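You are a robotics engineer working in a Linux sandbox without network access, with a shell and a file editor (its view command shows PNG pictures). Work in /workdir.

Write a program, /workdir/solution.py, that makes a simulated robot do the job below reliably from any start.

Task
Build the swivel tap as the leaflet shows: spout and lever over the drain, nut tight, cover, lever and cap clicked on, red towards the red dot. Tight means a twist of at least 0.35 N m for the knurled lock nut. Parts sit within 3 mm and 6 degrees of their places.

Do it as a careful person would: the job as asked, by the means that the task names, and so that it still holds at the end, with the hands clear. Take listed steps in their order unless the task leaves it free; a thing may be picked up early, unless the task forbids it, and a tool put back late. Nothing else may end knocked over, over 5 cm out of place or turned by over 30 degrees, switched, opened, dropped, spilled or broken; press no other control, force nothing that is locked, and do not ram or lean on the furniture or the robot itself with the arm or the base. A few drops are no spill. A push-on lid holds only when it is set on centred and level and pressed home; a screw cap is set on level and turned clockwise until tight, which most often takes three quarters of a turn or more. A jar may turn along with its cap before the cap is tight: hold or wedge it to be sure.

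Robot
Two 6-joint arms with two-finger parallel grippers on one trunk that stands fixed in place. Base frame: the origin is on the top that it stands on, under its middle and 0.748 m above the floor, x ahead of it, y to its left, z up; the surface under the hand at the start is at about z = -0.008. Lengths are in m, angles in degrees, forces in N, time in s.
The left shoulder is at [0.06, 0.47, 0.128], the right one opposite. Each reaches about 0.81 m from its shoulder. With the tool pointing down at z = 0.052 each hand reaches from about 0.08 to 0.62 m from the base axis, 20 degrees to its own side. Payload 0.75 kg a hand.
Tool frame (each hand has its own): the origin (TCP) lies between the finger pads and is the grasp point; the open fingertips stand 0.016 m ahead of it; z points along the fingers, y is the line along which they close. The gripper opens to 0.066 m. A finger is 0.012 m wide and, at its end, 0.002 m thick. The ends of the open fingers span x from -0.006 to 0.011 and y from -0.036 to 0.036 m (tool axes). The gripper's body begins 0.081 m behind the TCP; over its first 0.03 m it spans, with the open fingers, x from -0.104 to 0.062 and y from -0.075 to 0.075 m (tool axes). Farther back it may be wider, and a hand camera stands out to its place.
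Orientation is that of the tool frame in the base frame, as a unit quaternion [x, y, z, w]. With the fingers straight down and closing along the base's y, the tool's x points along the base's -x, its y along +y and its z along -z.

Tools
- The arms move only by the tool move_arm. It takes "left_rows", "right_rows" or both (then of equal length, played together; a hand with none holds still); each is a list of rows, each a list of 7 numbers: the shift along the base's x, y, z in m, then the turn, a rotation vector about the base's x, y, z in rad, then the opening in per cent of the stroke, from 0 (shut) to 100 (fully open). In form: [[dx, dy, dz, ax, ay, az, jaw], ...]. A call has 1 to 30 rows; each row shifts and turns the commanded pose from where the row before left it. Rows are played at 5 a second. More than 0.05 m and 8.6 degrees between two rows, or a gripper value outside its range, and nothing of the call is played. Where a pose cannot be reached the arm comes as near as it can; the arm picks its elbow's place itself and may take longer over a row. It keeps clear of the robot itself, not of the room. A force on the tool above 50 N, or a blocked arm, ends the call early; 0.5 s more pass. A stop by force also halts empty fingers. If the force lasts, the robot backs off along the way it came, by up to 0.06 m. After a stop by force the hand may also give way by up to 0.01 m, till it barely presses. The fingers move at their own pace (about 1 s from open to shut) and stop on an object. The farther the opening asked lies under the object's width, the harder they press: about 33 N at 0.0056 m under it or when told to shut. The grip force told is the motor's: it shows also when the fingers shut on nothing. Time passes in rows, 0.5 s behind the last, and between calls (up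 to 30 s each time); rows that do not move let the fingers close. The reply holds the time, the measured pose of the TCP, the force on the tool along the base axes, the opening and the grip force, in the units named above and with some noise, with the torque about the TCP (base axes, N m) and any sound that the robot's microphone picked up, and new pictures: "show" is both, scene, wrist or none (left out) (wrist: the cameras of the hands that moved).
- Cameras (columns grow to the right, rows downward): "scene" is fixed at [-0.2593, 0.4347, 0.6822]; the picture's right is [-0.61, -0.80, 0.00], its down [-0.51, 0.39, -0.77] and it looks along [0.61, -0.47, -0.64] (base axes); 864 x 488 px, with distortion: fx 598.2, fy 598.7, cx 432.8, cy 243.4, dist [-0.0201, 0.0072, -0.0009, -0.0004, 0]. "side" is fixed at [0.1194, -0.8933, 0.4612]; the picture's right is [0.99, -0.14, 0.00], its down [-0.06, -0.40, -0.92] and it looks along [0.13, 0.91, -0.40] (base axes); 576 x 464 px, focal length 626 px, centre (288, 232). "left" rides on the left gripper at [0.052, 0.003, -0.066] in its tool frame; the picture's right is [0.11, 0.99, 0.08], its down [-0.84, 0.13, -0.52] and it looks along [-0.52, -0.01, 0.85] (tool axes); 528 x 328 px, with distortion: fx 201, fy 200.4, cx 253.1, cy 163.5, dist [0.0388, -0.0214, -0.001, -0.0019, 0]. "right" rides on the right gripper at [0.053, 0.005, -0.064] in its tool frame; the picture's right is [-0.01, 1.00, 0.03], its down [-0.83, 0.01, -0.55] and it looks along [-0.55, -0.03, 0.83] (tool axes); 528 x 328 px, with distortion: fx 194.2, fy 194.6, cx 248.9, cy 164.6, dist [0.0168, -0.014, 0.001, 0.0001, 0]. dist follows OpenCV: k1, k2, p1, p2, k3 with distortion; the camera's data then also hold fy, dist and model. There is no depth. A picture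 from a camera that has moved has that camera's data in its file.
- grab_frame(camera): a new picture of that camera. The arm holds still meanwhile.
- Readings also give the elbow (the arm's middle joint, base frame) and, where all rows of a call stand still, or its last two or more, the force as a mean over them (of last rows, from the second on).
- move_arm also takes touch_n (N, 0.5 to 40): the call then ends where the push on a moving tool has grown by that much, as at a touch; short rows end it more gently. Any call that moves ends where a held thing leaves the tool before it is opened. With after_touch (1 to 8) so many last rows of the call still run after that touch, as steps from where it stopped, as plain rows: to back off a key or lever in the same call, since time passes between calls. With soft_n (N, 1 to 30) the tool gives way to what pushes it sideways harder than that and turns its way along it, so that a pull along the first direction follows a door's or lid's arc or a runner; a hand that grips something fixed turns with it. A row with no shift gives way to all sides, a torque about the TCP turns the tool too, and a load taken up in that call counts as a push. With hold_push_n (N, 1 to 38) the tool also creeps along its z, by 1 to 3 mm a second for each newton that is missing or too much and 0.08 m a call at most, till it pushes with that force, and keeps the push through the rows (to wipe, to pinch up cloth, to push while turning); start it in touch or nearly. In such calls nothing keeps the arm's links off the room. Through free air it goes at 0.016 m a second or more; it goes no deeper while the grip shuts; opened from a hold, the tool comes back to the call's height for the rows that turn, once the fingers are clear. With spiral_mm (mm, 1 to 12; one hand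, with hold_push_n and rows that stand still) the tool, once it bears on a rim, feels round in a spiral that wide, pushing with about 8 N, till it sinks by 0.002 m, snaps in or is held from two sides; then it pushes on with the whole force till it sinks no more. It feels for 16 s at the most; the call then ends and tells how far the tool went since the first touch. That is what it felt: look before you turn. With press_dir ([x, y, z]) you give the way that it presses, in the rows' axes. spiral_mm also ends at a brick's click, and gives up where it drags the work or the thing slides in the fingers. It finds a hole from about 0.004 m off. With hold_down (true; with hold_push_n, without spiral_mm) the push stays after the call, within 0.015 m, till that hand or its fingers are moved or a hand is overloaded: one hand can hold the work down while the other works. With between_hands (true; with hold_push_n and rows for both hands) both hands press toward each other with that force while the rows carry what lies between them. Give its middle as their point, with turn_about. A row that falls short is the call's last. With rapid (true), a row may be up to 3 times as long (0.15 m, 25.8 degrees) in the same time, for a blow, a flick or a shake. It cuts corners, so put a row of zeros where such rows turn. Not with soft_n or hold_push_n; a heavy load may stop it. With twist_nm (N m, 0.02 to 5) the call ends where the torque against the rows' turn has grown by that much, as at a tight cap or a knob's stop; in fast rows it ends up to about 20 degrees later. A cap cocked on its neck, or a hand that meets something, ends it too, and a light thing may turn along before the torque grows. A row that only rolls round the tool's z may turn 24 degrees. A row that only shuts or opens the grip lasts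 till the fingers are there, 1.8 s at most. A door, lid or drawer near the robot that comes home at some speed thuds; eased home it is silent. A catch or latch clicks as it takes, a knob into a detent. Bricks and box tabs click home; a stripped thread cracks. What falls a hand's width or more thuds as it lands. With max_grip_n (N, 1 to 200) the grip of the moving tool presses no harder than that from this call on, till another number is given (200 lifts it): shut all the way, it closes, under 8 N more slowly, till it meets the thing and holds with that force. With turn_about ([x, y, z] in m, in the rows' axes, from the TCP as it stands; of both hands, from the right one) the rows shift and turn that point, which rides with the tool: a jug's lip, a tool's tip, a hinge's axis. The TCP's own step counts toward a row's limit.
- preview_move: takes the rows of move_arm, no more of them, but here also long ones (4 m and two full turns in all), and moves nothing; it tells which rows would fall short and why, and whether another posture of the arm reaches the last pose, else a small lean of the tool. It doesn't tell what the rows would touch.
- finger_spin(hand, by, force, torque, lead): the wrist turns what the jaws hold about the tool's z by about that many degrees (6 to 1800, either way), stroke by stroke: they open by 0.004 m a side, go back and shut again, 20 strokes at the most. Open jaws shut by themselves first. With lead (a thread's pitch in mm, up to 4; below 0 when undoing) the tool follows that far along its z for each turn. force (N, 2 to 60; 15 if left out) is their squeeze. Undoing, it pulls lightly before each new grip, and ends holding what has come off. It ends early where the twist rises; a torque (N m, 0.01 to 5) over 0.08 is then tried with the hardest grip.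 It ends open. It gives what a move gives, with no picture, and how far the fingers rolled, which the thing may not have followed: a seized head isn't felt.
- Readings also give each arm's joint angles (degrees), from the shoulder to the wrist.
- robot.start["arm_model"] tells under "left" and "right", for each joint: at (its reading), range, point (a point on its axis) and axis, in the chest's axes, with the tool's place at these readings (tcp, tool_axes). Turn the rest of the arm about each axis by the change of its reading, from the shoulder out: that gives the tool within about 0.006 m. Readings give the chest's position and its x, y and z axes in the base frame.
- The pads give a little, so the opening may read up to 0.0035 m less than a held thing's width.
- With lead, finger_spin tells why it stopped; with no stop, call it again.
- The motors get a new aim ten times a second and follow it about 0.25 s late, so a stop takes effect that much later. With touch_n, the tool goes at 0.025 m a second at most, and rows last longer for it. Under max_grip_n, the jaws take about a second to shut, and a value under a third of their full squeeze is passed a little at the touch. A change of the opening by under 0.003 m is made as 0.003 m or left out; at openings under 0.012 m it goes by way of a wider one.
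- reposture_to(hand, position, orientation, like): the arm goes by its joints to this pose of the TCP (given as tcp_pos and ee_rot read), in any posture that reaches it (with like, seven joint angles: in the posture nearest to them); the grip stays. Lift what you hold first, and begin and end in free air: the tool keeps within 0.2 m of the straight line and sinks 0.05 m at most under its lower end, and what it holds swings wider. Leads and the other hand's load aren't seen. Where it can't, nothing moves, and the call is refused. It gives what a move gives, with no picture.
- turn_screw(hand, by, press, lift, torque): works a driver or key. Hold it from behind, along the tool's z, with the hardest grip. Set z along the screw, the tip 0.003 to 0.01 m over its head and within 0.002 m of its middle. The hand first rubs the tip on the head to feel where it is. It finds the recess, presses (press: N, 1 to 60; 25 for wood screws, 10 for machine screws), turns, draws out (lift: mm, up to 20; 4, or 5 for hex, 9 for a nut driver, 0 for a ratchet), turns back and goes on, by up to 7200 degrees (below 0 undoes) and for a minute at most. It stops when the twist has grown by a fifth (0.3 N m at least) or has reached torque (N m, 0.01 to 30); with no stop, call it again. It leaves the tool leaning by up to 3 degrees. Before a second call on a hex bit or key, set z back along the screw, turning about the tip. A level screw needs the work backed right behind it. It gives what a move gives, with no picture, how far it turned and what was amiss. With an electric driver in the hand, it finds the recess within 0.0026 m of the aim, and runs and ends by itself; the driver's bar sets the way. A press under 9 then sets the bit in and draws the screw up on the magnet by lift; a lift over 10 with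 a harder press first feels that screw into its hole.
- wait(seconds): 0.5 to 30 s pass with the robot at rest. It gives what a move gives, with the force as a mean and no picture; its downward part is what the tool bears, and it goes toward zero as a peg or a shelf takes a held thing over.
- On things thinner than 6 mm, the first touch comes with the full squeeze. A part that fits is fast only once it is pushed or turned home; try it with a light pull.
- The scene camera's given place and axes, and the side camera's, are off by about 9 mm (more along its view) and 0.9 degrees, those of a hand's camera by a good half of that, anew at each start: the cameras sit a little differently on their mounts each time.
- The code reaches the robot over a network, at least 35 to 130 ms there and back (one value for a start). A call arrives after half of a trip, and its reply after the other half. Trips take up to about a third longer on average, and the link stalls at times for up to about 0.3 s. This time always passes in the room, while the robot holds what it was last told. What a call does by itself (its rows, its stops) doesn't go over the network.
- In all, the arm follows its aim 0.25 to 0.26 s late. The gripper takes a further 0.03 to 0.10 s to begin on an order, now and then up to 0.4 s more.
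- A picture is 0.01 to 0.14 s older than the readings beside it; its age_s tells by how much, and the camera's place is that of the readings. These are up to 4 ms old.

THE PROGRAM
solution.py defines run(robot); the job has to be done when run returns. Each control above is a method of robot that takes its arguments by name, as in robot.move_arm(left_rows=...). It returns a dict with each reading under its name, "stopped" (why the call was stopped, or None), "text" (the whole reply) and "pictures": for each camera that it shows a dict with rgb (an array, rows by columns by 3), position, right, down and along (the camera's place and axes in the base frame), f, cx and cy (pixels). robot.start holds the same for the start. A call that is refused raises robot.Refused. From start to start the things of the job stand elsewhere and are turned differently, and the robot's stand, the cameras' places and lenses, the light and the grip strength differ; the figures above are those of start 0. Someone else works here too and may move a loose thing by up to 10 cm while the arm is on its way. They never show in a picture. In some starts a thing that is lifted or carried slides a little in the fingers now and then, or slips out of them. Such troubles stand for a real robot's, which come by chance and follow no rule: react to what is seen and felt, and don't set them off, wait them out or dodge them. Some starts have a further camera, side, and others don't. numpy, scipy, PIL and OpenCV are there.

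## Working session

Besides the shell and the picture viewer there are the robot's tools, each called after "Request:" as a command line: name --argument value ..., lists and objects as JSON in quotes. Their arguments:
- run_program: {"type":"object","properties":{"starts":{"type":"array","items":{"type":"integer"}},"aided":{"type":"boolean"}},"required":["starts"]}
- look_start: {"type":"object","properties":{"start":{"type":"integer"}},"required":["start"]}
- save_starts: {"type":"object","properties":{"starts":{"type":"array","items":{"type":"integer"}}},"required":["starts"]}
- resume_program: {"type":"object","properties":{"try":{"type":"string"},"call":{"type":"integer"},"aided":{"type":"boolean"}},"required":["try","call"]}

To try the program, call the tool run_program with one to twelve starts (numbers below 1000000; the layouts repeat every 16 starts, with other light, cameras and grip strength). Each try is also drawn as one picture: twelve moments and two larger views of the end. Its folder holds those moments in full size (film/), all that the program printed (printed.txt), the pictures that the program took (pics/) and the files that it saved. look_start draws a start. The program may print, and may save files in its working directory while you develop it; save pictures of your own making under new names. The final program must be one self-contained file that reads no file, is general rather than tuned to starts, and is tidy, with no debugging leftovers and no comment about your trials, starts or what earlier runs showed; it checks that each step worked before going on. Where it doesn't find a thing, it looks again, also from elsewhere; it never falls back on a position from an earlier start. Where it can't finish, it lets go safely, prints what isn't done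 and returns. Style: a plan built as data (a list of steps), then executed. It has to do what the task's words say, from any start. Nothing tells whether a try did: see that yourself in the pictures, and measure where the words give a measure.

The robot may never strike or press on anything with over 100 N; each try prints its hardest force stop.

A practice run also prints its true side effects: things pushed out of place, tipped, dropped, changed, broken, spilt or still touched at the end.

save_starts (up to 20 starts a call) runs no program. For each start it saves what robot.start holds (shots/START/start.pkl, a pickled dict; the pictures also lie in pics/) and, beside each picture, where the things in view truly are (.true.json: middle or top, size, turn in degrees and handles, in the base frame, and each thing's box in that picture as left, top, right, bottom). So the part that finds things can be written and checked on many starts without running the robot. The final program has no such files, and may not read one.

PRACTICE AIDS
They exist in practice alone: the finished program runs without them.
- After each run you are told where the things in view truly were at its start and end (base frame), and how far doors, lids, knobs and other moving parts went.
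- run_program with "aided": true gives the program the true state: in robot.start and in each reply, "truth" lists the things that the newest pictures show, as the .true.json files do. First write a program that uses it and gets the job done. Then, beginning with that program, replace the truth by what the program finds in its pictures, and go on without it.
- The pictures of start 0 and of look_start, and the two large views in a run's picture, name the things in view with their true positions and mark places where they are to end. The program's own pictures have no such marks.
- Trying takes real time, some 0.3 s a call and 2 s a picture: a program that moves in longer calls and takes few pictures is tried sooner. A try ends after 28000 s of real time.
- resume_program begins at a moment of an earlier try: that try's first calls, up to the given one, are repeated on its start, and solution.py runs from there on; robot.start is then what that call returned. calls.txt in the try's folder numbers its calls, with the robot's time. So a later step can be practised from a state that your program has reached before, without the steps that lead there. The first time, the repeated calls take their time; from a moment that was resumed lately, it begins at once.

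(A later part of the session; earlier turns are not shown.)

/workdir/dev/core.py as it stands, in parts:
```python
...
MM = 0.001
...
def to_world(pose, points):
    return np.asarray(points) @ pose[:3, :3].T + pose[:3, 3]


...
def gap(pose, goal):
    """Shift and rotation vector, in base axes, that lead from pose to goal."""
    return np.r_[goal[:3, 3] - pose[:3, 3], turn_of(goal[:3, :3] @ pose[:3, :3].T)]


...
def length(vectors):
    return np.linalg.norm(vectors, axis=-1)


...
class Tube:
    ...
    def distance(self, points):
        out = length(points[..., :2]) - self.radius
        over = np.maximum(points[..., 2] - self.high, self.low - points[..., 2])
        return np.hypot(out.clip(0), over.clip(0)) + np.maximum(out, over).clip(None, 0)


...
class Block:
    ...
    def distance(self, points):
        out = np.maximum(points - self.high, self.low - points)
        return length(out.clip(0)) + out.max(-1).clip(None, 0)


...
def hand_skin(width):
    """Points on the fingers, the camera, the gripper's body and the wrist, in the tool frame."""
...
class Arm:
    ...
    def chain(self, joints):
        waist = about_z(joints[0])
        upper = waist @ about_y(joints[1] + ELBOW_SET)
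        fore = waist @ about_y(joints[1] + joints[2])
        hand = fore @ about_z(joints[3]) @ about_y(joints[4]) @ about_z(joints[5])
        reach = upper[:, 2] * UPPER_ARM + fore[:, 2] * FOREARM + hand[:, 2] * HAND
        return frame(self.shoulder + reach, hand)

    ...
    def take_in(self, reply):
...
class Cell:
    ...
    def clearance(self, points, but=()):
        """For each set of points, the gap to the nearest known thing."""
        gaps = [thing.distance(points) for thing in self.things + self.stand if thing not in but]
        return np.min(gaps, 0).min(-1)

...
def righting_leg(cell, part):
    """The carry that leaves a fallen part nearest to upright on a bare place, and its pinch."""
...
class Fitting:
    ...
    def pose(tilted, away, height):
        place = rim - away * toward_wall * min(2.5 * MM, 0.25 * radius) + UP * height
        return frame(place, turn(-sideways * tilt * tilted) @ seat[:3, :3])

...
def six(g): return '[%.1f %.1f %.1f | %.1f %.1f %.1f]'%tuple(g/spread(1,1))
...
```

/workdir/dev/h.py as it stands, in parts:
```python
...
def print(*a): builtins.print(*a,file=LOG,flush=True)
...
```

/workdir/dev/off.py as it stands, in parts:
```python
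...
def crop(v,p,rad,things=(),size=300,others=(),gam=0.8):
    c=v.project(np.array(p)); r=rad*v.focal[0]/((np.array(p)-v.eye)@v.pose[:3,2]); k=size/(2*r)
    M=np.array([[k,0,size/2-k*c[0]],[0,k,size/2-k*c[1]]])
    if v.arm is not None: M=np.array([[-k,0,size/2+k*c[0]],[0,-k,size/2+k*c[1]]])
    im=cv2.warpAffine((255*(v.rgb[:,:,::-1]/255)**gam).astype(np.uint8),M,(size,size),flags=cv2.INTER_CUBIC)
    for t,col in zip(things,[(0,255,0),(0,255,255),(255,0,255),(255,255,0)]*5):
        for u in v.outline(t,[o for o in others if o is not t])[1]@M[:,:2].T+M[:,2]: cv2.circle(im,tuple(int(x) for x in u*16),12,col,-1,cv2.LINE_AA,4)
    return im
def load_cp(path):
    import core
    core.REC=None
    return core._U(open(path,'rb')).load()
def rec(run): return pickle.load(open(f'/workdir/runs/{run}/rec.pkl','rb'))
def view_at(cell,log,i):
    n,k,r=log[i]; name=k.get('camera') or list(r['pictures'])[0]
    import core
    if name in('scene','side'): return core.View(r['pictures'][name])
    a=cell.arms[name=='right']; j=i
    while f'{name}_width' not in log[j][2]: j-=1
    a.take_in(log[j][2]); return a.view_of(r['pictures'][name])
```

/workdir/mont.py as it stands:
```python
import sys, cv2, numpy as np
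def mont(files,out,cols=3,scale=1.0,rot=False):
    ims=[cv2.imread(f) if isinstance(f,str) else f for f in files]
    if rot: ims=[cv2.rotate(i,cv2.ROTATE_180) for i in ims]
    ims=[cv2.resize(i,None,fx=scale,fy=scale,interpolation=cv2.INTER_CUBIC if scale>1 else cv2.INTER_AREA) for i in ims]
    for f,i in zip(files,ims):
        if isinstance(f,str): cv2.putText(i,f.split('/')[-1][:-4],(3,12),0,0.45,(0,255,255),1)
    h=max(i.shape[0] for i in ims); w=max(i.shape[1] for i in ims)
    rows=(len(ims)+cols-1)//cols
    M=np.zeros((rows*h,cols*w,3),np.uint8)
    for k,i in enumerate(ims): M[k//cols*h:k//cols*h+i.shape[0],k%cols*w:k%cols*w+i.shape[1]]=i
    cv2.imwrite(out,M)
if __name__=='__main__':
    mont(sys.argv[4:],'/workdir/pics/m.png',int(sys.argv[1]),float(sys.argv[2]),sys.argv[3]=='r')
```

```bash
cd /workdir; cat src/80_handling.py src/90_plan.py src/55_table.py
```

```text
# ---------------------------------------------------------------- fitting parts to the tap

HOVER = 12 * MM
PUSH_LIMIT = 37.0
# how much of the tilt is used, and how far outward and sideways of the axis the part is aimed
APPROACHES = [(1, 0, 0), (0, 0, 0), (1, 0, 1), (1, 0, -1), (0, 1, 0), (0, -1, 0)]


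@dataclass
class Fitting:
    """Where a part goes, in nominal millimetres over the plate.

    Its mouth, that far over its underside, has to pass a rim of that radius, which is negative
    where the part goes inside it. With push newtons on it, it is home, unless it has to snap
    over the last millimetres.
    """
    shape: Shape
    seat: float
    rim: float
    radius: float
    mouth: float = 0.0
    push: float = 5.0
    snap: float = 0.0
    tilt: float = 8 * DEG

    @property
    def travel(self):
        """The way from the rim down to the seat."""
        return self.rim - self.mouth - self.seat


def sight_tap(cell, view):
    """Corrects where an arm is thought to be by where its camera sees the plate."""
    hands = [thing for arm in cell.arms if arm.load for thing in (arm.held, arm.fingers)]
    fit = fit_edges([view], cell.plate, spread(1.5, 0), WIDE[1:], cell.built + cell.loose + hands)
    trace("tap", view.arm.name, cell.plate, fit)
    if fit.share > 0.55 and fit.matched > 30:
        view.arm.shift = view.arm.shift + cell.plate.position - fit.thing.position
        view.arm.correct(view)
    return view


def watch_from_aside(cell, arm, target):
    """Brings the idle hand's camera to where it sees the work of arm from the side."""
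    watcher, busy, posts = cell.other(arm), to_world(arm.tool, arm.skin()), []
    for swing, outward, distance in itertools.product(
            range(-40, 41, 20), (48, 38, 28), (0.18, 0.21, 0.25, 0.30)):
        facing = watcher.bearing(target) @ about_z(swing * DEG)
        axes = facing @ about_y(-outward * DEG) @ DOWN
        eye = target - facing @ about_y(25 * DEG)[:, 0] * distance
        goal = frame(eye - axes @ watcher.mount[:3, 3], axes)
        points = to_world(goal, watcher.skin())
        if (watcher.room(goal) > 0 and cell.clearance(points) > 30 * MM
                and cell.table.distance(points).min() > 0
                and length(points[:, None] - busy).min() > 45 * MM):
            behind_finger = (facing[:, 0] @ arm.tool[:3, 1]) ** 4
            posts.append((distance + 0.05 * behind_finger + abs(swing) * 3e-4 - outward * 1e-4, goal))
    trace("posts", len(posts), min([p[0] for p in posts], default=0))
    if posts:
        cell.travel(watcher, min(posts, key=lambda post: post[0])[1])


def inspect(cell, arm):
    check_load(cell, arm, [sight_tap(cell, each.look()) for each in cell.arms])


def thread_on(arm, fitting, seat, approach):
    """Puts the held part over its rim: low edge first, drawn against the wall, then levelled.

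    Tells whether it has begun to go on.
    """
    unit, radius = arm.load.unit, abs(fitting.radius) * arm.load.unit
    mouth = arm.load.pose @ frame(UP * fitting.mouth * unit)
    outward, sideways, _ = arm.bearing(seat[:3, 3]).T
    rim = (seat[:3, 3] + UP * (fitting.rim - fitting.seat) * unit
           + (approach[1] * outward + approach[2] * sideways) * MM)
    tilt = fitting.tilt * approach[0]
    dip = radius * tilt
    toward_wall = outward * np.sign(fitting.radius * tilt)
    drawing = toward_wall * (3.5 if fitting.radius > 0 else 1.5)

    def pose(tilted, away, height):
        place = rim - away * toward_wall * min(2.5 * MM, 0.25 * radius) + UP * height
        return frame(place, turn(-sideways * tilt * tilted) @ seat[:3, :3])

    start, shares = pose(1, 1, dip + 2.5 * MM), np.linspace(0, 1, 8)[1:]
    arm.move(start @ inverse(mouth), 5 * MM)
    arm.settle(start, spread((*[0.4 + 35 * radius] * 2, 1.5), 1), mouth)
    trace("over", gap(frame(rim, seat[:3, :3]), arm.tool @ mouth), arm)
    arm.guide([between(start, pose(1, 1, -1 * MM), share) for share in shares], mouth, -0.5 * UP)
    trace("touch", gap(frame(rim, seat[:3, :3]), arm.tool @ mouth), arm)
    arm.guide([pose(1, 1 - 1.5 * share, -1.5 * MM) for share in shares], mouth,
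              np.outer(shares, drawing) - UP)
    trace("slid", gap(frame(rim, seat[:3, :3]), arm.tool @ mouth), arm)
    arm.guide([pose(1 - share, -0.5, -1.5 * MM - dip * share) for share in shares], mouth,
              drawing - 2 * UP)
    trace("level", gap(frame(rim, seat[:3, :3]), arm.tool @ mouth), arm)
    arm.guide([pose(0, 0, -1.5 * MM - dip - 2 * MM * share) for share in shares[::2]], mouth, -2 * UP)
    trace("in", gap(frame(rim, seat[:3, :3]), arm.tool @ mouth), arm)
    miss = (arm.tool @ mouth)[:3, 3] - rim
    return miss[2] < (-0.5 if length(miss[:2]) < 1.3 * MM else -2.2) * MM


def work_down(arm, fitting, seat):
    """Leads the held part down its guide, wiggling and pushing harder where it catches."""
    def height():
        return gap(seat, arm.held.pose)[2] - fitting.snap * MM

    push, stalls, trim = 1.5, 0, np.zeros(3)
    for _ in range(45):
        before, axis = height(), frame(trim) @ seat
        near = before < 2 * MM
        aim = max(before - 5 * MM, min(before, 0) - 1 * MM)
        if stalls and (stalls == 1 or not near):
            swings = np.sin(np.arange(1, 17) * np.pi / 4)[:, None] * min(1 + 0.3 * push, 4)
            ways = [about_z(stalls + row // 8 * np.pi / 2)[0] for row in range(16)]
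            twists = min(3 * stalls, 13) * DEG * np.sin(np.arange(1, 17) * np.pi / 8)
            poses = [raised(axis, before - (1 + row / 8) * MM) @ frame(axes=about_z(twist))
                     for row, twist in enumerate(twists)]
            arm.guide(poses, arm.load.pose, swings * ways - push * UP)
        else:
            arm.guide([raised(axis, level) for level in np.linspace(before, aim, 4)[1:]],
                      arm.load.pose, -push * UP)
        trace("down", float(push), stalls, gap(seat, arm.held.pose), arm, trim.round(4))
        stray = gap(seat, arm.held.pose)[:3] * [1, 1, 0]
        trim = (0.9 * trim - 0.7 * (stray - stray.clip(-MM, MM))).clip(-6 * MM, 6 * MM)
        stalls = stalls + 1 if before - height() < 1.2 * MM else 0
        limit = max(fitting.push, 12) if height() > 3 * MM else (
            PUSH_LIMIT if fitting.snap else fitting.push)
        on_rim = gap(seat, arm.held.pose)[2] > (fitting.travel - 2) * arm.load.unit
        if (arm.snapped or height() < -4 * MM or on_rim and stalls > 3
                or push >= limit and stalls > (0 if near else 7)):
            break
        push = np.clip(push + (3 if stalls else 0.5 * (height() - aim) / MM), 1, limit)
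    arm.guide([arm.held.pose] * 4, arm.load.pose, np.outer(np.linspace(push, 2, 5)[1:], -UP))


def draw_off(arm, seat, height):
    """Pulls the held part back up its guide to that height over the seat."""
    for pull in range(0, 29, 4):
        now = gap(seat, arm.held.pose)[2]
        if now > height - 2 * MM:
            arm.lead = arm.lead.clip(-FRICTION, FRICTION)
            return
        levels = np.linspace(now, height, int((height - now) / (4 * MM)) + 4)[1:]
        arm.guide([raised(seat, level) for level in levels], arm.load.pose, pull * UP)
    raise Trouble(f"the {arm.load.shape.name} is stuck short of its seat")


def press_on(cell, arm, part):
    """Presses on the top of a part with the fingertips, on either side of what sticks out of it."""
    top = part.world(UP * part.shape.height)
    arm.set_jaw(part.shape.grip.width * part.unit - 26 * MM)
    goal = arm.within_reach(frame(top + UP * 30 * MM, about_z(heading(arm.tool) + np.pi) @ DOWN))
    touch = frame(top - UP * 6 * part.unit * (part.shape is LEVER), goal[:3, :3])
    arm.move(raised(touch, 5 * MM) @ frame(-PAD), 6 * MM)
    arm.settle(raised(touch, 5 * MM), spread(1, 1), frame(PAD))
    arm.guide([raised(touch, height * MM) for height in (3, 1, 0, -1)], frame(PAD), -2 * UP)
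    with suppress(Blocked):
        for push in np.linspace(8, PUSH_LIMIT + 3, 6):
            here = raised(touch, to_world(arm.tool, PAD)[2] - touch[2, 3])
            arm.guide([here] * 3, frame(PAD), -push * UP)
            trace("press", float(push), gap(touch, arm.tool @ frame(PAD)), arm)
    arm.ease()
    arm.rise(cell.top + HOVER - to_world(arm.tool, PAD)[2])
    arm.jaw = 100.0


def fetch(cell, shape, seat):
    """Picks the part up in a hold that suits its seat, setting it down on the way if need be."""
    for _ in range(6):
        part = locate(cell, shape)
        if not part.upright:
            stand_up(cell, part)
            continue
        leg, direct = next_leg(cell, part, seat, cell.top + HOVER - seat[2, 3])
        trace("==", part, leg.arm.name, leg.cost, direct, float(np.arcsin(leg.hold[2, 0]) / DEG))
        pick(cell, part, leg)
        check_load(cell, leg.arm, [leg.arm.look()])
        if direct:
            return leg.arm, leg.goal
        put_down(cell, leg.arm, leg.goal)
    raise Trouble(f"the {shape.name} does not come to lie well for the tap")


def sight_seat(cell, arm, part):
    """The fit of a part on the tap to what both hands' cameras see."""
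    views = [sight_tap(cell, each.look()) for each in cell.arms]
    others = [arm.fingers, *(thing for thing in cell.things if thing is not part)]
    fit = fit_edges(views, part, spread((1, 1, 3), (0, 0, 5 * part.shape.keyed)), WIDE, others)
    trace("SEAT", part, fit)
    return fit


def lead_home(cell, arm, fitting, seat):
    """Brings the held part from over the tap down to its seat, in as many ways as it takes."""
    for approach in APPROACHES:
        inspect(cell, arm)
        entered = thread_on(arm, fitting, seat, approach)
        for _ in range(2 if entered else 0):
            with suppress(Blocked):
                work_down(arm, fitting, seat)
            if arm.snapped:
                return
            inspect(cell, arm)
            rest = gap(seat, arm.held.pose)[2] / arm.load.unit
            trace("home?", gap(seat, arm.held.pose), arm.snapped)
            if rest < 2.2 + fitting.snap:
                return
            if rest > fitting.travel - 2:
                break
        draw_off(arm, seat, (fitting.travel + 8) * cell.plate.unit)
    raise Trouble(f"the {fitting.shape.name} does not go onto its seat")


def put_on(cell, fitting):
    """Fetches a part, brings it to its seat, lets go and looks whether it has stayed there."""
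    seat = cell.on_axis(fitting.seat)
    if fitting.shape is CAP and cell.red_side < 0:
        seat = seat @ frame(axes=about_z(np.pi))
    arm, seat = fetch(cell, fitting.shape, seat)
    hover = raised(seat, cell.top + HOVER - seat[2, 3])
    cell.travel(arm, arm.within_reach(hover @ inverse(arm.load.pose)))
    watch_from_aside(cell, arm, cell.on_axis(fitting.rim)[:3, 3])
    arm.snapped = cell.other(arm).snapped = False
    lead_home(cell, arm, fitting, seat)
    part = arm.held.at(seat)
    cell.built.append(part)
    let_go(arm, cell.top + HOVER - to_world(arm.tool, PAD)[2])
    if sight_seat(cell, arm, part).share < 0.3 and not arm.snapped:
        cell.built.remove(part)
        cell.lost_at = part.position
        raise Trouble(f"the {part.shape.name} has not stayed on its seat")


def click_home(cell, fitting):
    """Presses the part until it has been heard to snap, or else is seen to be down."""
    part, arm = cell.built[-1], cell.nearer_hand(cell.plate.position)
    for _ in range(3):
        press_on(cell, arm, part)
        if any(each.snapped for each in cell.arms):
            return
    if (sight_seat(cell, arm, part).thing.position - part.position)[2] > fitting.snap * MM:
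        raise Trouble(f"the {part.shape.name} does not click home")


def swing_spout(cell, fitting):
    """Looks whether the spout is over the drain, and draws it there by closing the fingers on it."""
    spout = next(thing for thing in cell.built if thing.shape is SPOUT)
    seat, choices = cell.on_axis(fitting.seat), []
    for arm, out, yaw, pitch in itertools.product(cell.arms, (34, 49, 64), (0, np.pi), PITCHES):
        goal = seat @ frame(np.array([-out, 0, 5]) * spout.unit) @ hold_on(spout, yaw, pitch)
        room = min(arm.room(goal), arm.room(raised(goal, 35 * MM)), 12 * DEG)
        if cell.clearance(to_world(goal, arm.skin()), [spout]) > 10 * MM:
            choices.append((room - 0.1 * abs(pitch) + 0.02 * DEG * out, arm, goal))
    _, arm, goal = max(choices, key=lambda choice: choice[0])
    cell.park(cell.other(arm))
    cell.travel(arm, arm.within_reach(raised(goal, 35 * MM)))
    aim = 0.0
    for attempt in range(5):
        view = sight_tap(cell, arm.look())
        others = [thing for thing in cell.things if thing is not spout]
        fit = max((fit_edges([view], spout.at(seat @ frame(axes=about_z(angle * DEG))),
                             spread(0.3, (0, 0, 5)), WIDE, others) for angle in range(-15, 16, 3)),
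                  key=lambda fit: fit.matched)
        trace("swing", spout.at(seat), fit, arm)
        spout.pose = fit.thing.pose
        miss = wrap(heading(spout.pose) - heading(seat))
        if abs(miss) < (1.2 + 0.3 * attempt) * DEG:
            return
        aim -= miss * (attempt > 0)
        grip = seat @ frame(axes=about_z(aim)) @ inverse(seat) @ goal
        arm.move(grip, 8 * MM)
        arm.settle(grip, spread((0.8, 0.8, 2), 1))
        arm.set_jaw(0)
        arm.set_jaw(STROKE)
        arm.rise(35 * MM)
    raise Trouble("the spout does not stay over the drain")


# ---------------------------------------------------------------- the lock nut

TIGHT = 0.39  # N m over the running twist
LAST_TWIST = 0.62  # N m as the wrist reads it, its own friction included
PITCH = 1.5
TIGHT_SEAT = 96.6
WOUND_BACK = JOINT_LOW[5] + 8 * DEG


def over_nut(arm, nut, tips):
    """The upright tool on the nut's axis, its wrist wound back, its fingertips at that height."""
    tool = arm.within_reach(frame(nut.world(UP * tips) + UP * PAD[2], DOWN))
    axes = tool[:3, :3] @ about_z(WOUND_BACK - arm.joints_for(tool)[5])
    return frame(nut.world(UP * tips), axes) @ frame(-PAD)


def sight_nut(cell, arm, nut):
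    """Looks from above how far down the nut is, and takes its axis for that of the tap."""
    cell.travel(arm, over_nut(arm, nut, 42))
    view = sight_tap(cell, arm.look())
    others = [thing for thing in cell.things if thing is not nut]
    fit = fit_edges([view], nut, spread((2, 2, 3), 0), WIDE, others)
    trace("nut", nut, fit, float(cell.plate.local(fit.thing.position)[2]))
    if fit.share < 0.4:
        raise Trouble("the lock nut is not seen on its thread")
    seen = fit.thing.position - nut.position
    arm.shift = arm.shift - seen * [1, 1, 0]
    nut.pose = raised(nut.pose, seen[2])


def grip_nut(arm, nut):
    """Closes the fingers on the nut. Gives the pose of the fingertips."""
    grip = over_nut(arm, nut, 2)
    arm.follow(arm.sweep(arm.joints, np.r_[arm.joints[:5], WOUND_BACK], 30 * MM))
    arm.move(grip, 6 * MM)
    arm.settle(grip, spread(0.9, 0.7))
    arm.set_jaw(0)
    trace("shut", gap(grip, arm.tool), arm)
    if abs(arm.width - 0.98 * nut.shape.grip.width * nut.unit) > 3.5 * MM:
        raise Trouble("the fingers do not close on the lock nut")
    return grip @ frame(PAD)


def run_down(arm, nut):
    """Turns the nut by one stroke of the wrist. Tells whether the twist rose to tight."""
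    tips, angles, tight = grip_nut(arm, nut), np.arange(1, 30) * 7.8 * DEG, False
    lead = PITCH * nut.unit / (2 * np.pi)
    try:
        arm.guide([raised(tips @ frame(axes=about_z(angle)), -lead * angle) for angle in angles],
                  frame(PAD), -2 * UP, twist_nm=TIGHT)
    except Blocked as stop:
        tight = "torque grew" in str(stop)
        if not tight:
            raise
    trace("turn", round((arm.joints[5] - WOUND_BACK) / DEG), tight, arm.torque, gap(tips, arm.tool @ frame(PAD))[:3].round(4), arm)
    nut.pose = raised(nut.pose, -lead * (arm.joints[5] - WOUND_BACK))
    arm.ease()
    arm.set_jaw(STROKE)
    return tight


def last_twist(arm, nut):
    """Twists the nut in small steps, as the wrist springs back a little after a stop."""
    tips = grip_nut(arm, nut)
    for angle in np.arange(2, 15, 2) * DEG:
        arm.guide([tips @ frame(axes=about_z(angle))] * 2, frame(PAD), -2 * UP)
        trace("twist", arm.torque, gap(tips, arm.tool @ frame(PAD)), arm)
        if arm.torque[2] > LAST_TWIST:
            break
    arm.ease()
    arm.set_jaw(STROKE)


def tighten(cell, fitting):
    """Turns the nut until it is tight and is seen to be down."""
    nut, arm = cell.built[-1], cell.nearer_arm(cell.plate.position)
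    cell.park(cell.other(arm))
    sight_nut(cell, arm, nut)
    if not any(run_down(arm, nut) for _ in range(8)):
        raise Trouble("the lock nut does not get tight")
    last_twist(arm, nut)
    by_turns = nut.position
    sight_nut(cell, arm, nut)
    if cell.plate.local((by_turns + nut.position) / 2)[2] > TIGHT_SEAT + 2.6:
        raise Trouble("the lock nut binds short of its seat")
    nut.pose = cell.on_axis(TIGHT_SEAT)


# ---------------------------------------------------------------- the plan

LOWER_RING = Fitting(RING, seat=36, rim=102.5, radius=20)
SWIVEL = Fitting(SPOUT, seat=44, rim=102.5, radius=20)
UPPER_RING = Fitting(RING, seat=84, rim=102.5, radius=20)
VALVE = Fitting(CARTRIDGE, seat=74, rim=102.5, radius=-15, push=17)
LOCK = Fitting(NUT, seat=100.5, rim=119.6, radius=10.7, mouth=12.2, push=3)
DOME = Fitting(COVER, seat=92, rim=111.3, radius=23, snap=1.5)
HANDLE = Fitting(LEVER, seat=119.8, rim=134, radius=4.5, snap=1.2, tilt=0)
INDEX = Fitting(CAP, seat=143.2, rim=151, radius=4, snap=2.2, tilt=0)

PLAN = [
    ("find the plate and the parts", Cell.survey),
    ("slide the first ring onto the body", put_on, LOWER_RING),
    ("slide the spout on, over the drain", put_on, SWIVEL),
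    ("slide the second ring on", put_on, UPPER_RING),
    ("set the cartridge in, its lug in the notch", put_on, VALVE),
    ("set the lock nut on its thread", put_on, LOCK),
    ("tighten the lock nut", tighten, LOCK),
    ("swing the spout over the drain", swing_spout, SWIVEL),
    ("set the cover on", put_on, DOME),
    ("click the cover home", click_home, DOME),
    ("set the lever on, over the drain", put_on, HANDLE),
    ("click the lever home", click_home, HANDLE),
    ("set the cap on, red towards the red dot", put_on, INDEX),
    ("click the cap home", click_home, INDEX),
    ("take the hands clear", Cell.clear),
]
ATTEMPTS = 6


def set_aside(cell, arm):
    """Stands the held part on a bare place of the table."""
    part, choices = arm.held, []
    for spot, yaw in itertools.product(cell.table.spots[::7], YAWS[::2]):
        goal = frame(spot, about_z(yaw))
        tool = goal @ inverse(arm.load.pose)
        if min(arm.room(tool), arm.room(raised(tool, 50 * MM))) > 8 * DEG:
            points = to_world(tool, arm.skin())
            room = min(cell.clearance(points), cell.table.distance(points).min() + 30 * MM, 50 * MM)
            away = length(gap(arm.tool, tool) * [1, 1, 0, 0, 0, 0.02])
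            choices.append((8 * room - away, goal))
    if not choices:
        raise Trouble(f"there is no place to set the {part.shape.name} down")
    put_down(cell, arm, max(choices, key=lambda choice: choice[0])[1])


def recover(cell):
    """Empties the hands and lifts them clear."""
    for arm in cell.arms:
        arm.mishaps.append(arm.tool)
        with suppress(Trouble):
            arm.ease()
            if arm.load and arm.width > 5 * MM:
                cell.park(cell.other(arm))
                set_aside(cell, arm)
        if arm.load:
            cell.lost_at, arm.load = arm.held.position, None
        with suppress(Trouble):
            arm.set_jaw(STROKE)
            arm.rise(max(0.19 - arm.tool[2, 3], 0))


def carry_out(cell, name, step, *arguments):
    """Tries one step of the plan until it has worked. Tells whether it has."""
    for _ in range(ATTEMPTS):
        try:
            step(cell, *arguments)
            print(f"Done: {name}.")
            return True
        except Trouble as trouble:
            print(f"Trouble with the step '{name}': {trouble}.")
            recover(cell)
    return False


def run(robot):
    cell = Cell(robot)
    for index, step in enumerate(PLAN):
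        if not carry_out(cell, *step):
            with suppress(Trouble):
                cell.clear()
            print("Not done:", "; ".join(name for name, *_ in PLAN[index:-1]))
            return
# ---------------------------------------------------------------- free space

POLE = Shape("pole", [], [Tube(58, 0, 85), Tube(30, 85, 500)])
ARM_FOOT = Shape(
    "arm foot", [], [Block((-110, -105, -10), (105, 105, 15)), Tube(115, 0, 90), Tube(80, 0, 140)])


def table_pixels(view):
    """The pixels that have the hue and the brightness of the table top."""
    red, _, blue = np.log(cv2.GaussianBlur(view.rgb, (0, 0), 1.5) + 5).transpose(2, 0, 1)
    bluish = blue - red > np.percentile((blue - red)[view.mask > 0], 90) - 0.2
    return np.float32(bluish & (blue > np.median(blue[bluish & (view.mask > 0)]) - 0.5))


class Table:
    """The table's level, where it is bare and where large things stand that are not parts."""

    def __init__(self, views, level, known):
        self.level = level
        self.chart = chart = Chart((-0.1, -0.75), (0.8, 0.75), 10 * MM)
        votes = voters = 0
        for view in views:
            pixels = view.project(chart.points(level))
            votes = votes + view.shows(pixels) * view.sample(pixels, table_pixels(view))
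            voters = voters + view.shows(pixels)
        bare = votes > 0.35 * voters
        for thing, height in itertools.product(known, (5 * MM, 25 * MM)):
            bare |= thing.distance(chart.points(level + height)) < 30 * MM
        self.spots = chart.points(level)[distance_transform_edt(bare) * chart.pitch > 45 * MM]
        taken = binary_opening(~bare & (chart.places[..., 0] > 0.2), np.ones((4, 4)))
        self.room = (distance_transform_edt(~taken) - distance_transform_edt(taken)).T * chart.pitch

    def distance(self, points):
        """How far points are, seen from above, from the large things."""
        cells = np.moveaxis((points[..., :2] - self.chart.low) / self.chart.pitch, -1, 0)
        return map_coordinates(self.room, cells, order=1, mode="nearest")
```

```bash
cd /workdir/dev; cat > t44.py <<'E'
from off import *
log=rec(sys.argv[1]); a,b=map(int,sys.argv[2:4])
for i in range(a,b+1):
    n,k,r=log[i]
    if n=='move_arm':
        h='left' if 'left_rows' in k else 'right'; R=np.array(k[h+'_rows'])
        print(i,h[0],len(R),np.round(R[:,:3].sum(0)*1000),'->',np.round(np.array(r[h+'_tcp_pos'])*1000),np.round(r[h+'_joint angles']),np.round(r[h+'_wrist_force']),'w%.1f'%(r[h+'_width']*1000),'BODY'*("robot's body" in r['text']))
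    else: print(i,n,[(t['name'][-5:],t['tilt']) for t in r.get('truth',[]) if t.get('tilt')and t['name']!='leaflet'])
E
python3 t44.py 043_start9 257 286; echo;  python3 t44.py 043_start12 461 473; echo; python3 t44.py 043_start12 380 387
```

```text
257 l 20 [-21.  20. -99.] -> [ 81. 101. 100.] [ 78.   6.   0. 110.  18.  64.  65.] [ 0. -2.  0.] w66.0 
258 grab_frame [('lever', 90), ('x cap', 90)]
259 l 26 [-48.  13.   5.] -> [ 32. 114. 106.] [ 95.  -8.   0. 126.  -2.  40.   0.] [-2.  2.  0.] w66.0 
260 grab_frame [('lever', 90), ('x cap', 90)]
261 l 26 [-49.  -3.  -2.] -> [-15. 112. 102.] [114.   2.   0. 115. -26.  59. -60.] [ 0.  1. -1.] w66.0 
262 grab_frame [('lever', 90), ('x cap', 90)]
263 l 30 [ 358. -202.  -46.] -> [  5.  76. 104.] [109.   7.   0. 109. -26.  59. -68.] [ 2.  6. -2.] w66.0 BODY
264 l 4 [ 0.  0. -0.] -> [  5.  76. 104.] [109.   7.   0. 109. -26.  59. -68.] [ 1.  4. -1.] w66.0 
265 l 2 [0. 0. 0.] -> [  5.  76. 104.] [109.   7.   0. 109. -26.  59. -68.] [ 2.  4. -1.] w66.0 
266 l 12 [ 2.  1. 89.] -> [  4.  76. 107.] [109.   7.   0. 108. -25.  60. -68.] [ 0.  4. -3.] w66.0 BODY
267 r 4 [0. 0. 0.] -> [ 271. -460.  283.] [  4. -27.   0. 106.  -2. 101.   3.] [-2. -0.  0.] w66.0 
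268 r 2 [0. 0. 0.] -> [ 271. -460.  283.] [  4. -27.   0. 106.  -2. 101.   3.] [-1.  1.  0.] w66.0 
269 r 4 [ 0. -0.  0.] -> [ 271. -460.  283.] [  4. -27.   0. 106.  -2. 101.   3.] [-2.  1.  0.] w66.0 
270 l 30 [267. 190. 199.] -> [  4.  76. 107.] [109.   7.   0. 108. -25.  60. -68.] [ 2.  4. -2.] w66.0 BODY
271 l 4 [-0. -1.  0.] -> [  4.  76. 107.] [109.   7.   0. 108. -25.  60. -68.] [ 2.  4. -2.] w66.0 
272 l 2 [0. 0. 0.] -> [  4.  76. 107.] [109.   7.   0. 108. -25.  60. -68.] [ 2.  4. -2.] w66.0 
273 l 12 [ 2.  2. 86.] -> [  4.  75. 108.] [109.   7.   0. 108. -25.  60. -68.] [ 1.  2. -3.] w66.0 BODY
274 r 4 [0. 0. 0.] -> [ 271. -460.  283.] [  4. -27.   0. 106.  -2. 101.   3.] [-2.  1. -1.] w66.0 
275 r 2 [0. 0. 0.] -> [ 271. -460.  283.] [  4. -27.   0. 106.  -2. 101.   3.] [-2.  2.  0.] w66.0 
276 r 4 [ 0. -0.  0.] -> [ 271. -460.  283.] [  4. -27.   0. 106.  -2. 101.   3.] [-1.  0. -0.] w66.0 
277 l 30 [428. 117.  15.] -> [  4.  76. 108.] [109.   7.   0. 108. -25.  60. -68.] [ 0.  1. -3.] w66.0 BODY
278 l 4 [0. 0. 0.] -> [  4.  76. 108.] [109.   7.   0. 108. -25.  60. -68.] [ 1.  1. -2.] w66.0 
279 l 2 [0. 0. 0.] -> [  4.  76. 108.] [109.   7.   0. 108. -25.  60. -68.] [ 0.  1. -3.] w66.0 
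280 l 12 [ 2.  2. 85.] -> [  4.  76. 108.] [109.   7.   0. 108. -25.  60. -68.] [ 1.  1. -3.] w66.0 BODY
281 r 4 [0. 0. 0.] -> [ 271. -460.  283.] [  4. -27.   0. 106.  -2. 101.   3.] [-2.  1. -0.] w66.0 
282 r 2 [0. 0. 0.] -> [ 271. -460.  283.] [  4. -27.   0. 106.  -2. 101.   3.] [-1.  1. -0.] w66.0 
283 r 4 [ 0. -0.  0.] -> [ 271. -460.  283.] [  4. -27.   0. 106.  -2. 101.   3.] [-2.  0. -1.] w66.0 
284 l 30 [318. 327. -17.] -> [319. 397. 100.] [ 20. -13.   0. 130.  -7.  61.  -6.] [ 3. -2. -1.] w66.0 
285 l 11 [-10.  62. -50.] -> [307. 460.  49.] [  5. -10.   0. 138.  -4.  50.   6.] [ 3.  0. -0.] w66.0 
286 grab_frame [('lever', 90), ('x cap', 90)]

461 l 2 [0. 0. 0.] -> [190. 224.  22.] [ 64.   2.   0. 131.  -3.  50. -25.] [ 1. -2.  2.] w15.4 
462 l 6 [ 0.  0. 25.] -> [190. 227.  45.] [ 64.  -2.   0. 130.  -4.  55. -24.] [-0. -0. -2.] w15.4 
463 l 30 [ 6. 26. 33.] -> [198. 249.  82.] [ 93.  -1.   0. 139. -52.  71.  32.] [ 0. -1.  2.] w15.4 
464 l 15 [-15. -36. -18.] -> [183. 214.  61.] [104.   9.   0. 145. -74.  70.  62.] [-1. -1. -4.] w15.4 
465 grab_frame [('spout', 28), ('ridge', 85), ('lever', 176), ('x cap', 90)]
466 l 7 [ -0.  -0. -20.] -> [182. 214.  41.] [104.  13.   0. 145. -76.  68.  68.] [ 0.  1. -1.] w15.4 
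467 l 4 [-0.  0. -9.] -> [183. 214.  37.] [104.  15.   0. 145. -76.  68.  69.] [0. 2. 7.] w15.4 
468 l 4 [ 1. -0.  5.] -> [183. 214.  36.] [104.  15.   0. 145. -76.  68.  69.] [-1. -1. -4.] w15.4 
469 l 2 [0. 0. 0.] -> [183. 214.  36.] [104.  15.   0. 145. -76.  68.  69.] [-1. -0. -5.] w37.4 
470 l 12 [-40.   5.  32.] -> [142. 219.  70.] [113.   8.   0. 144. -65.  75.  62.] [-2. -3. -2.] w37.4 
471 l 9 [ 1.  3. 62.] -> [145. 221. 131.] [113.  -4.   0. 141. -62.  82.  49.] [ 0. -0.  1.] w66.0 
472 l 30 [33. 18. 21.] -> [176. 239. 148.] [ 84.  -9.   0. 121. -28.  84. -39.] [-1. -1. -3.] w66.0 
473 l 24 [ 20. -23.  51.] -> [196. 216. 200.] [ 64. -12.   0. 109.  -3.  85. -99.] [-2.  5. -3.] w66.0 

380 grab_frame [('ridge', 85), ('lever', 176), ('x cap', 90)]
381 r 3 [-1. -1. -2.] -> [ 238. -159.   40.] [ 68.  24.   0.  98. -13.  80. -41.] [1. 1. 0.] w44.9 
382 r 3 [-1. -1. -1.] -> [ 237. -162.   38.] [ 68.  24.   0.  99. -13.  80. -41.] [ 0.  1. -1.] w44.9 
383 r 7 [  0.   1. -23.] -> [ 237. -160.   19.] [ 68.  26.   0. 100. -14.  78. -40.] [-1.  1.  7.] w44.7 
384 r 3 [ 0. -0. -4.] -> [ 238. -160.   19.] [ 68.  26.   0. 100. -14.  77. -40.] [-3. -1. 15.] w44.4 
385 l 4 [-0.  0. -0.] -> [266. 471. 282.] [  3. -27.   0. 105.  -3. 104.   3.] [ 3. -1.  3.] w65.6 
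386 l 2 [0. 0. 0.] -> [266. 471. 282.] [  3. -27.   0. 105.  -3. 104.   3.] [ 1. -1.  3.] w65.6 
387 l 4 [-0.  0. -0.] -> [266. 471. 282.] [  3. -27.   0. 105.  -3. 104.   3.] [ 2. -1.  3.] w65.6 
```

```bash
cd /workdir/dev; cat > t45.py <<'E'
from off import *
from core import *
ims=[]
for s,cp,i in((12,375,384),(2,497,507)):
    log=rec(f'043_start{s}'); cell=load_cp(f'../runs/043_start{s}/cp_{cp}.pkl')[0]; part=cell.loose[0]; p,l=righting_leg(cell,part); a=l.arm
    for j in range(cp+1,cp+14):
        if log[j][0]=='move_arm':
            a.take_in(log[j][2]); sk=hand_skin(a.width); W=to_world(a.tool,sk); k=part.distance(W).argmin()
            print(j,six(gap(part.pose@l.hold,a.tool)),'low',round((W[:,2].min()-cell.level)/MM,1),'own',round(part.distance(W).min()/MM,1),sk[k],'others',round(cell.clearance(W,[part])/MM),a.force)
        else: v=view_at(cell,log,j); ims.append(crop(v,part.middle,.07,[part],size=380))
    del log
log=rec('043_start9'); cell=load_cp('../runs/043_start9/cp_269.pkl')[0]; a=cell.arms[0]
for j in (261,263,266):
    a.take_in(log[j][2]); sk=hand_skin(a.width); W=to_world(a.chain(a.joints),sk); k=length(W[:,:2]).argmin(); print(j,W[k],sk[k],cell.stand[0].distance(to_world(a.tool,sk)).min())
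mont(ims,'../pics/m.png',4)
E
python3 t45.py; ls ../runs/043_start12/film
```

```text
376 [6.8 -11.2 105.4 | 6.7 -4.4 -24.8] low 114.1 own 89.0 [-0.0013 -0.0329  0.016 ] others 57 [-2.7 -4.7 -1.4]
377 [-1.6 0.0 49.9 | -0.1 0.1 0.1] low 55.4 own 35.3 [-0.0013 -0.0329  0.016 ] others 25 [-1.3 -1.5 -0.1]
379 [0.3 1.1 27.2 | 1.5 -1.5 -0.8] low 34.9 own 15.4 [-0.0013 -0.0225  0.016 ] others 20 [ 0.6  0.8 -0.9]
381 [0.8 1.4 26.5 | 1.0 -3.8 -1.0] low 35.0 own 16.1 [-0.0013  0.0225  0.016 ] others 20 [0.8 1.4 0.3]
382 [-0.1 -0.9 24.3 | 0.7 -3.8 -1.1] low 32.8 own 13.0 [-0.0013 -0.0225  0.016 ] others 20 [ 0.4  1.3 -0.7]
383 [-0.3 0.7 5.7 | 0.7 -4.4 -0.8] low 14.4 own 5.8 [ 0.0094 -0.0223  0.016 ] others 6 [-1.   0.9  7. ]
384 [-0.1 0.9 5.5 | 0.8 -4.3 -0.8] low 14.3 own 5.7 [ 0.0094 -0.0222  0.016 ] others 6 [-2.8 -1.2 14.6]
385 [-0.1 0.9 5.5 | 0.8 -4.3 -0.8] low 14.3 own 5.7 [ 0.0094 -0.0222  0.016 ] others 6 [-2.8 -2.  12. ]
386 [-0.1 0.9 5.5 | 0.8 -4.3 -0.8] low 14.3 own 5.7 [ 0.0094 -0.0222  0.016 ] others 6 [-3.3 -2.3 13.5]
387 [-0.1 0.9 5.5 | 0.8 -4.3 -0.8] low 14.3 own 5.7 [ 0.0094 -0.0222  0.016 ] others 6 [-3.3 -2.1 13.4]
388 [0.2 1.0 5.6 | 0.8 -4.3 -0.7] low 14.3 own 6.1 [ 0.0094 -0.0222  0.016 ] others 6 [-2.  -2.   9.4]
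498 [-2.8 -0.2 46.8 | -0.4 0.3 0.2] low 51.8 own 32.8 [-0.0013  0.033   0.016 ] others 38 [-1.2 -0.1 -1. ]
500 [2.2 0.5 25.6 | -0.4 -1.3 0.4] low 32.1 own 13.8 [-0.0013 -0.0225  0.016 ] others 30 [ 2.8  0.3 -2.2]
502 [1.4 1.9 26.1 | -0.6 -3.8 -0.1] low 33.8 own 14.2 [-0.0013 -0.0225  0.016 ] others 32 [1.2 1.  0.5]
503 [1.2 1.7 5.4 | -0.3 -3.2 -0.5] low 12.8 own 7.1 [ 0.004  -0.0225  0.016 ] others 24 [0.6 0.9 3.8]
504 [2.8 3.9 5.7 | 0.1 -4.0 0.1] low 13.5 own 6.4 [-0.0013 -0.0225  0.016 ] others 22 [-0.9 -0.9  9.6]
505 [2.7 4.0 5.7 | 0.2 -4.0 0.1] low 13.5 own 6.5 [-0.0013 -0.0225  0.016 ] others 23 [-1.6 -0.1  9.5]
506 [2.7 3.9 5.7 | 0.2 -4.0 0.1] low 13.5 own 6.5 [-0.0013 -0.0225  0.016 ] others 23 [-1.4 -0.4  8.7]
507 [2.7 3.9 5.7 | 0.2 -4.0 0.1] low 13.5 own 6.5 [-0.0013 -0.0225  0.016 ] others 23 [-1.1  0.1  7.8]
508 [1.9 3.9 5.5 | 0.1 -4.2 0.5] low 13.3 own 7.3 [-0.0013 -0.0226  0.016 ] others 23 [-2.1  0.8  4.3]
509 [1.5 3.6 5.2 | -0.1 -4.2 0.8] low 13.0 own 18.1 [-0.0013 -0.033   0.016 ] others 14 [-0.9 -1.9 -0.1]
510 [-1.1 0.8 173.0 | -0.8 -3.9 1.0] low 180.7 own 153.9 [-0.0013  0.033   0.016 ] others 112 [-2.6 -0.4 -0.8]
261 [0.0091 0.0546 0.2121] [ 0.062  0.075 -0.081] 0.027063886002176643
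263 [-0.0042  0.02    0.2037] [ 0.0318  0.075  -0.081 ] -0.004608901616785111
266 [-0.0043  0.0187  0.2067] [ 0.0318  0.075  -0.081 ] -0.005867047439718998
00_0s.png
01_38s.png
02_89s.png
03_147s.png
04_249s.png
05_376s.png
06_566s.png
07_788s.png
08_1089s.png
09_1282s.png
10_1532s.png
11_1783s.png
```

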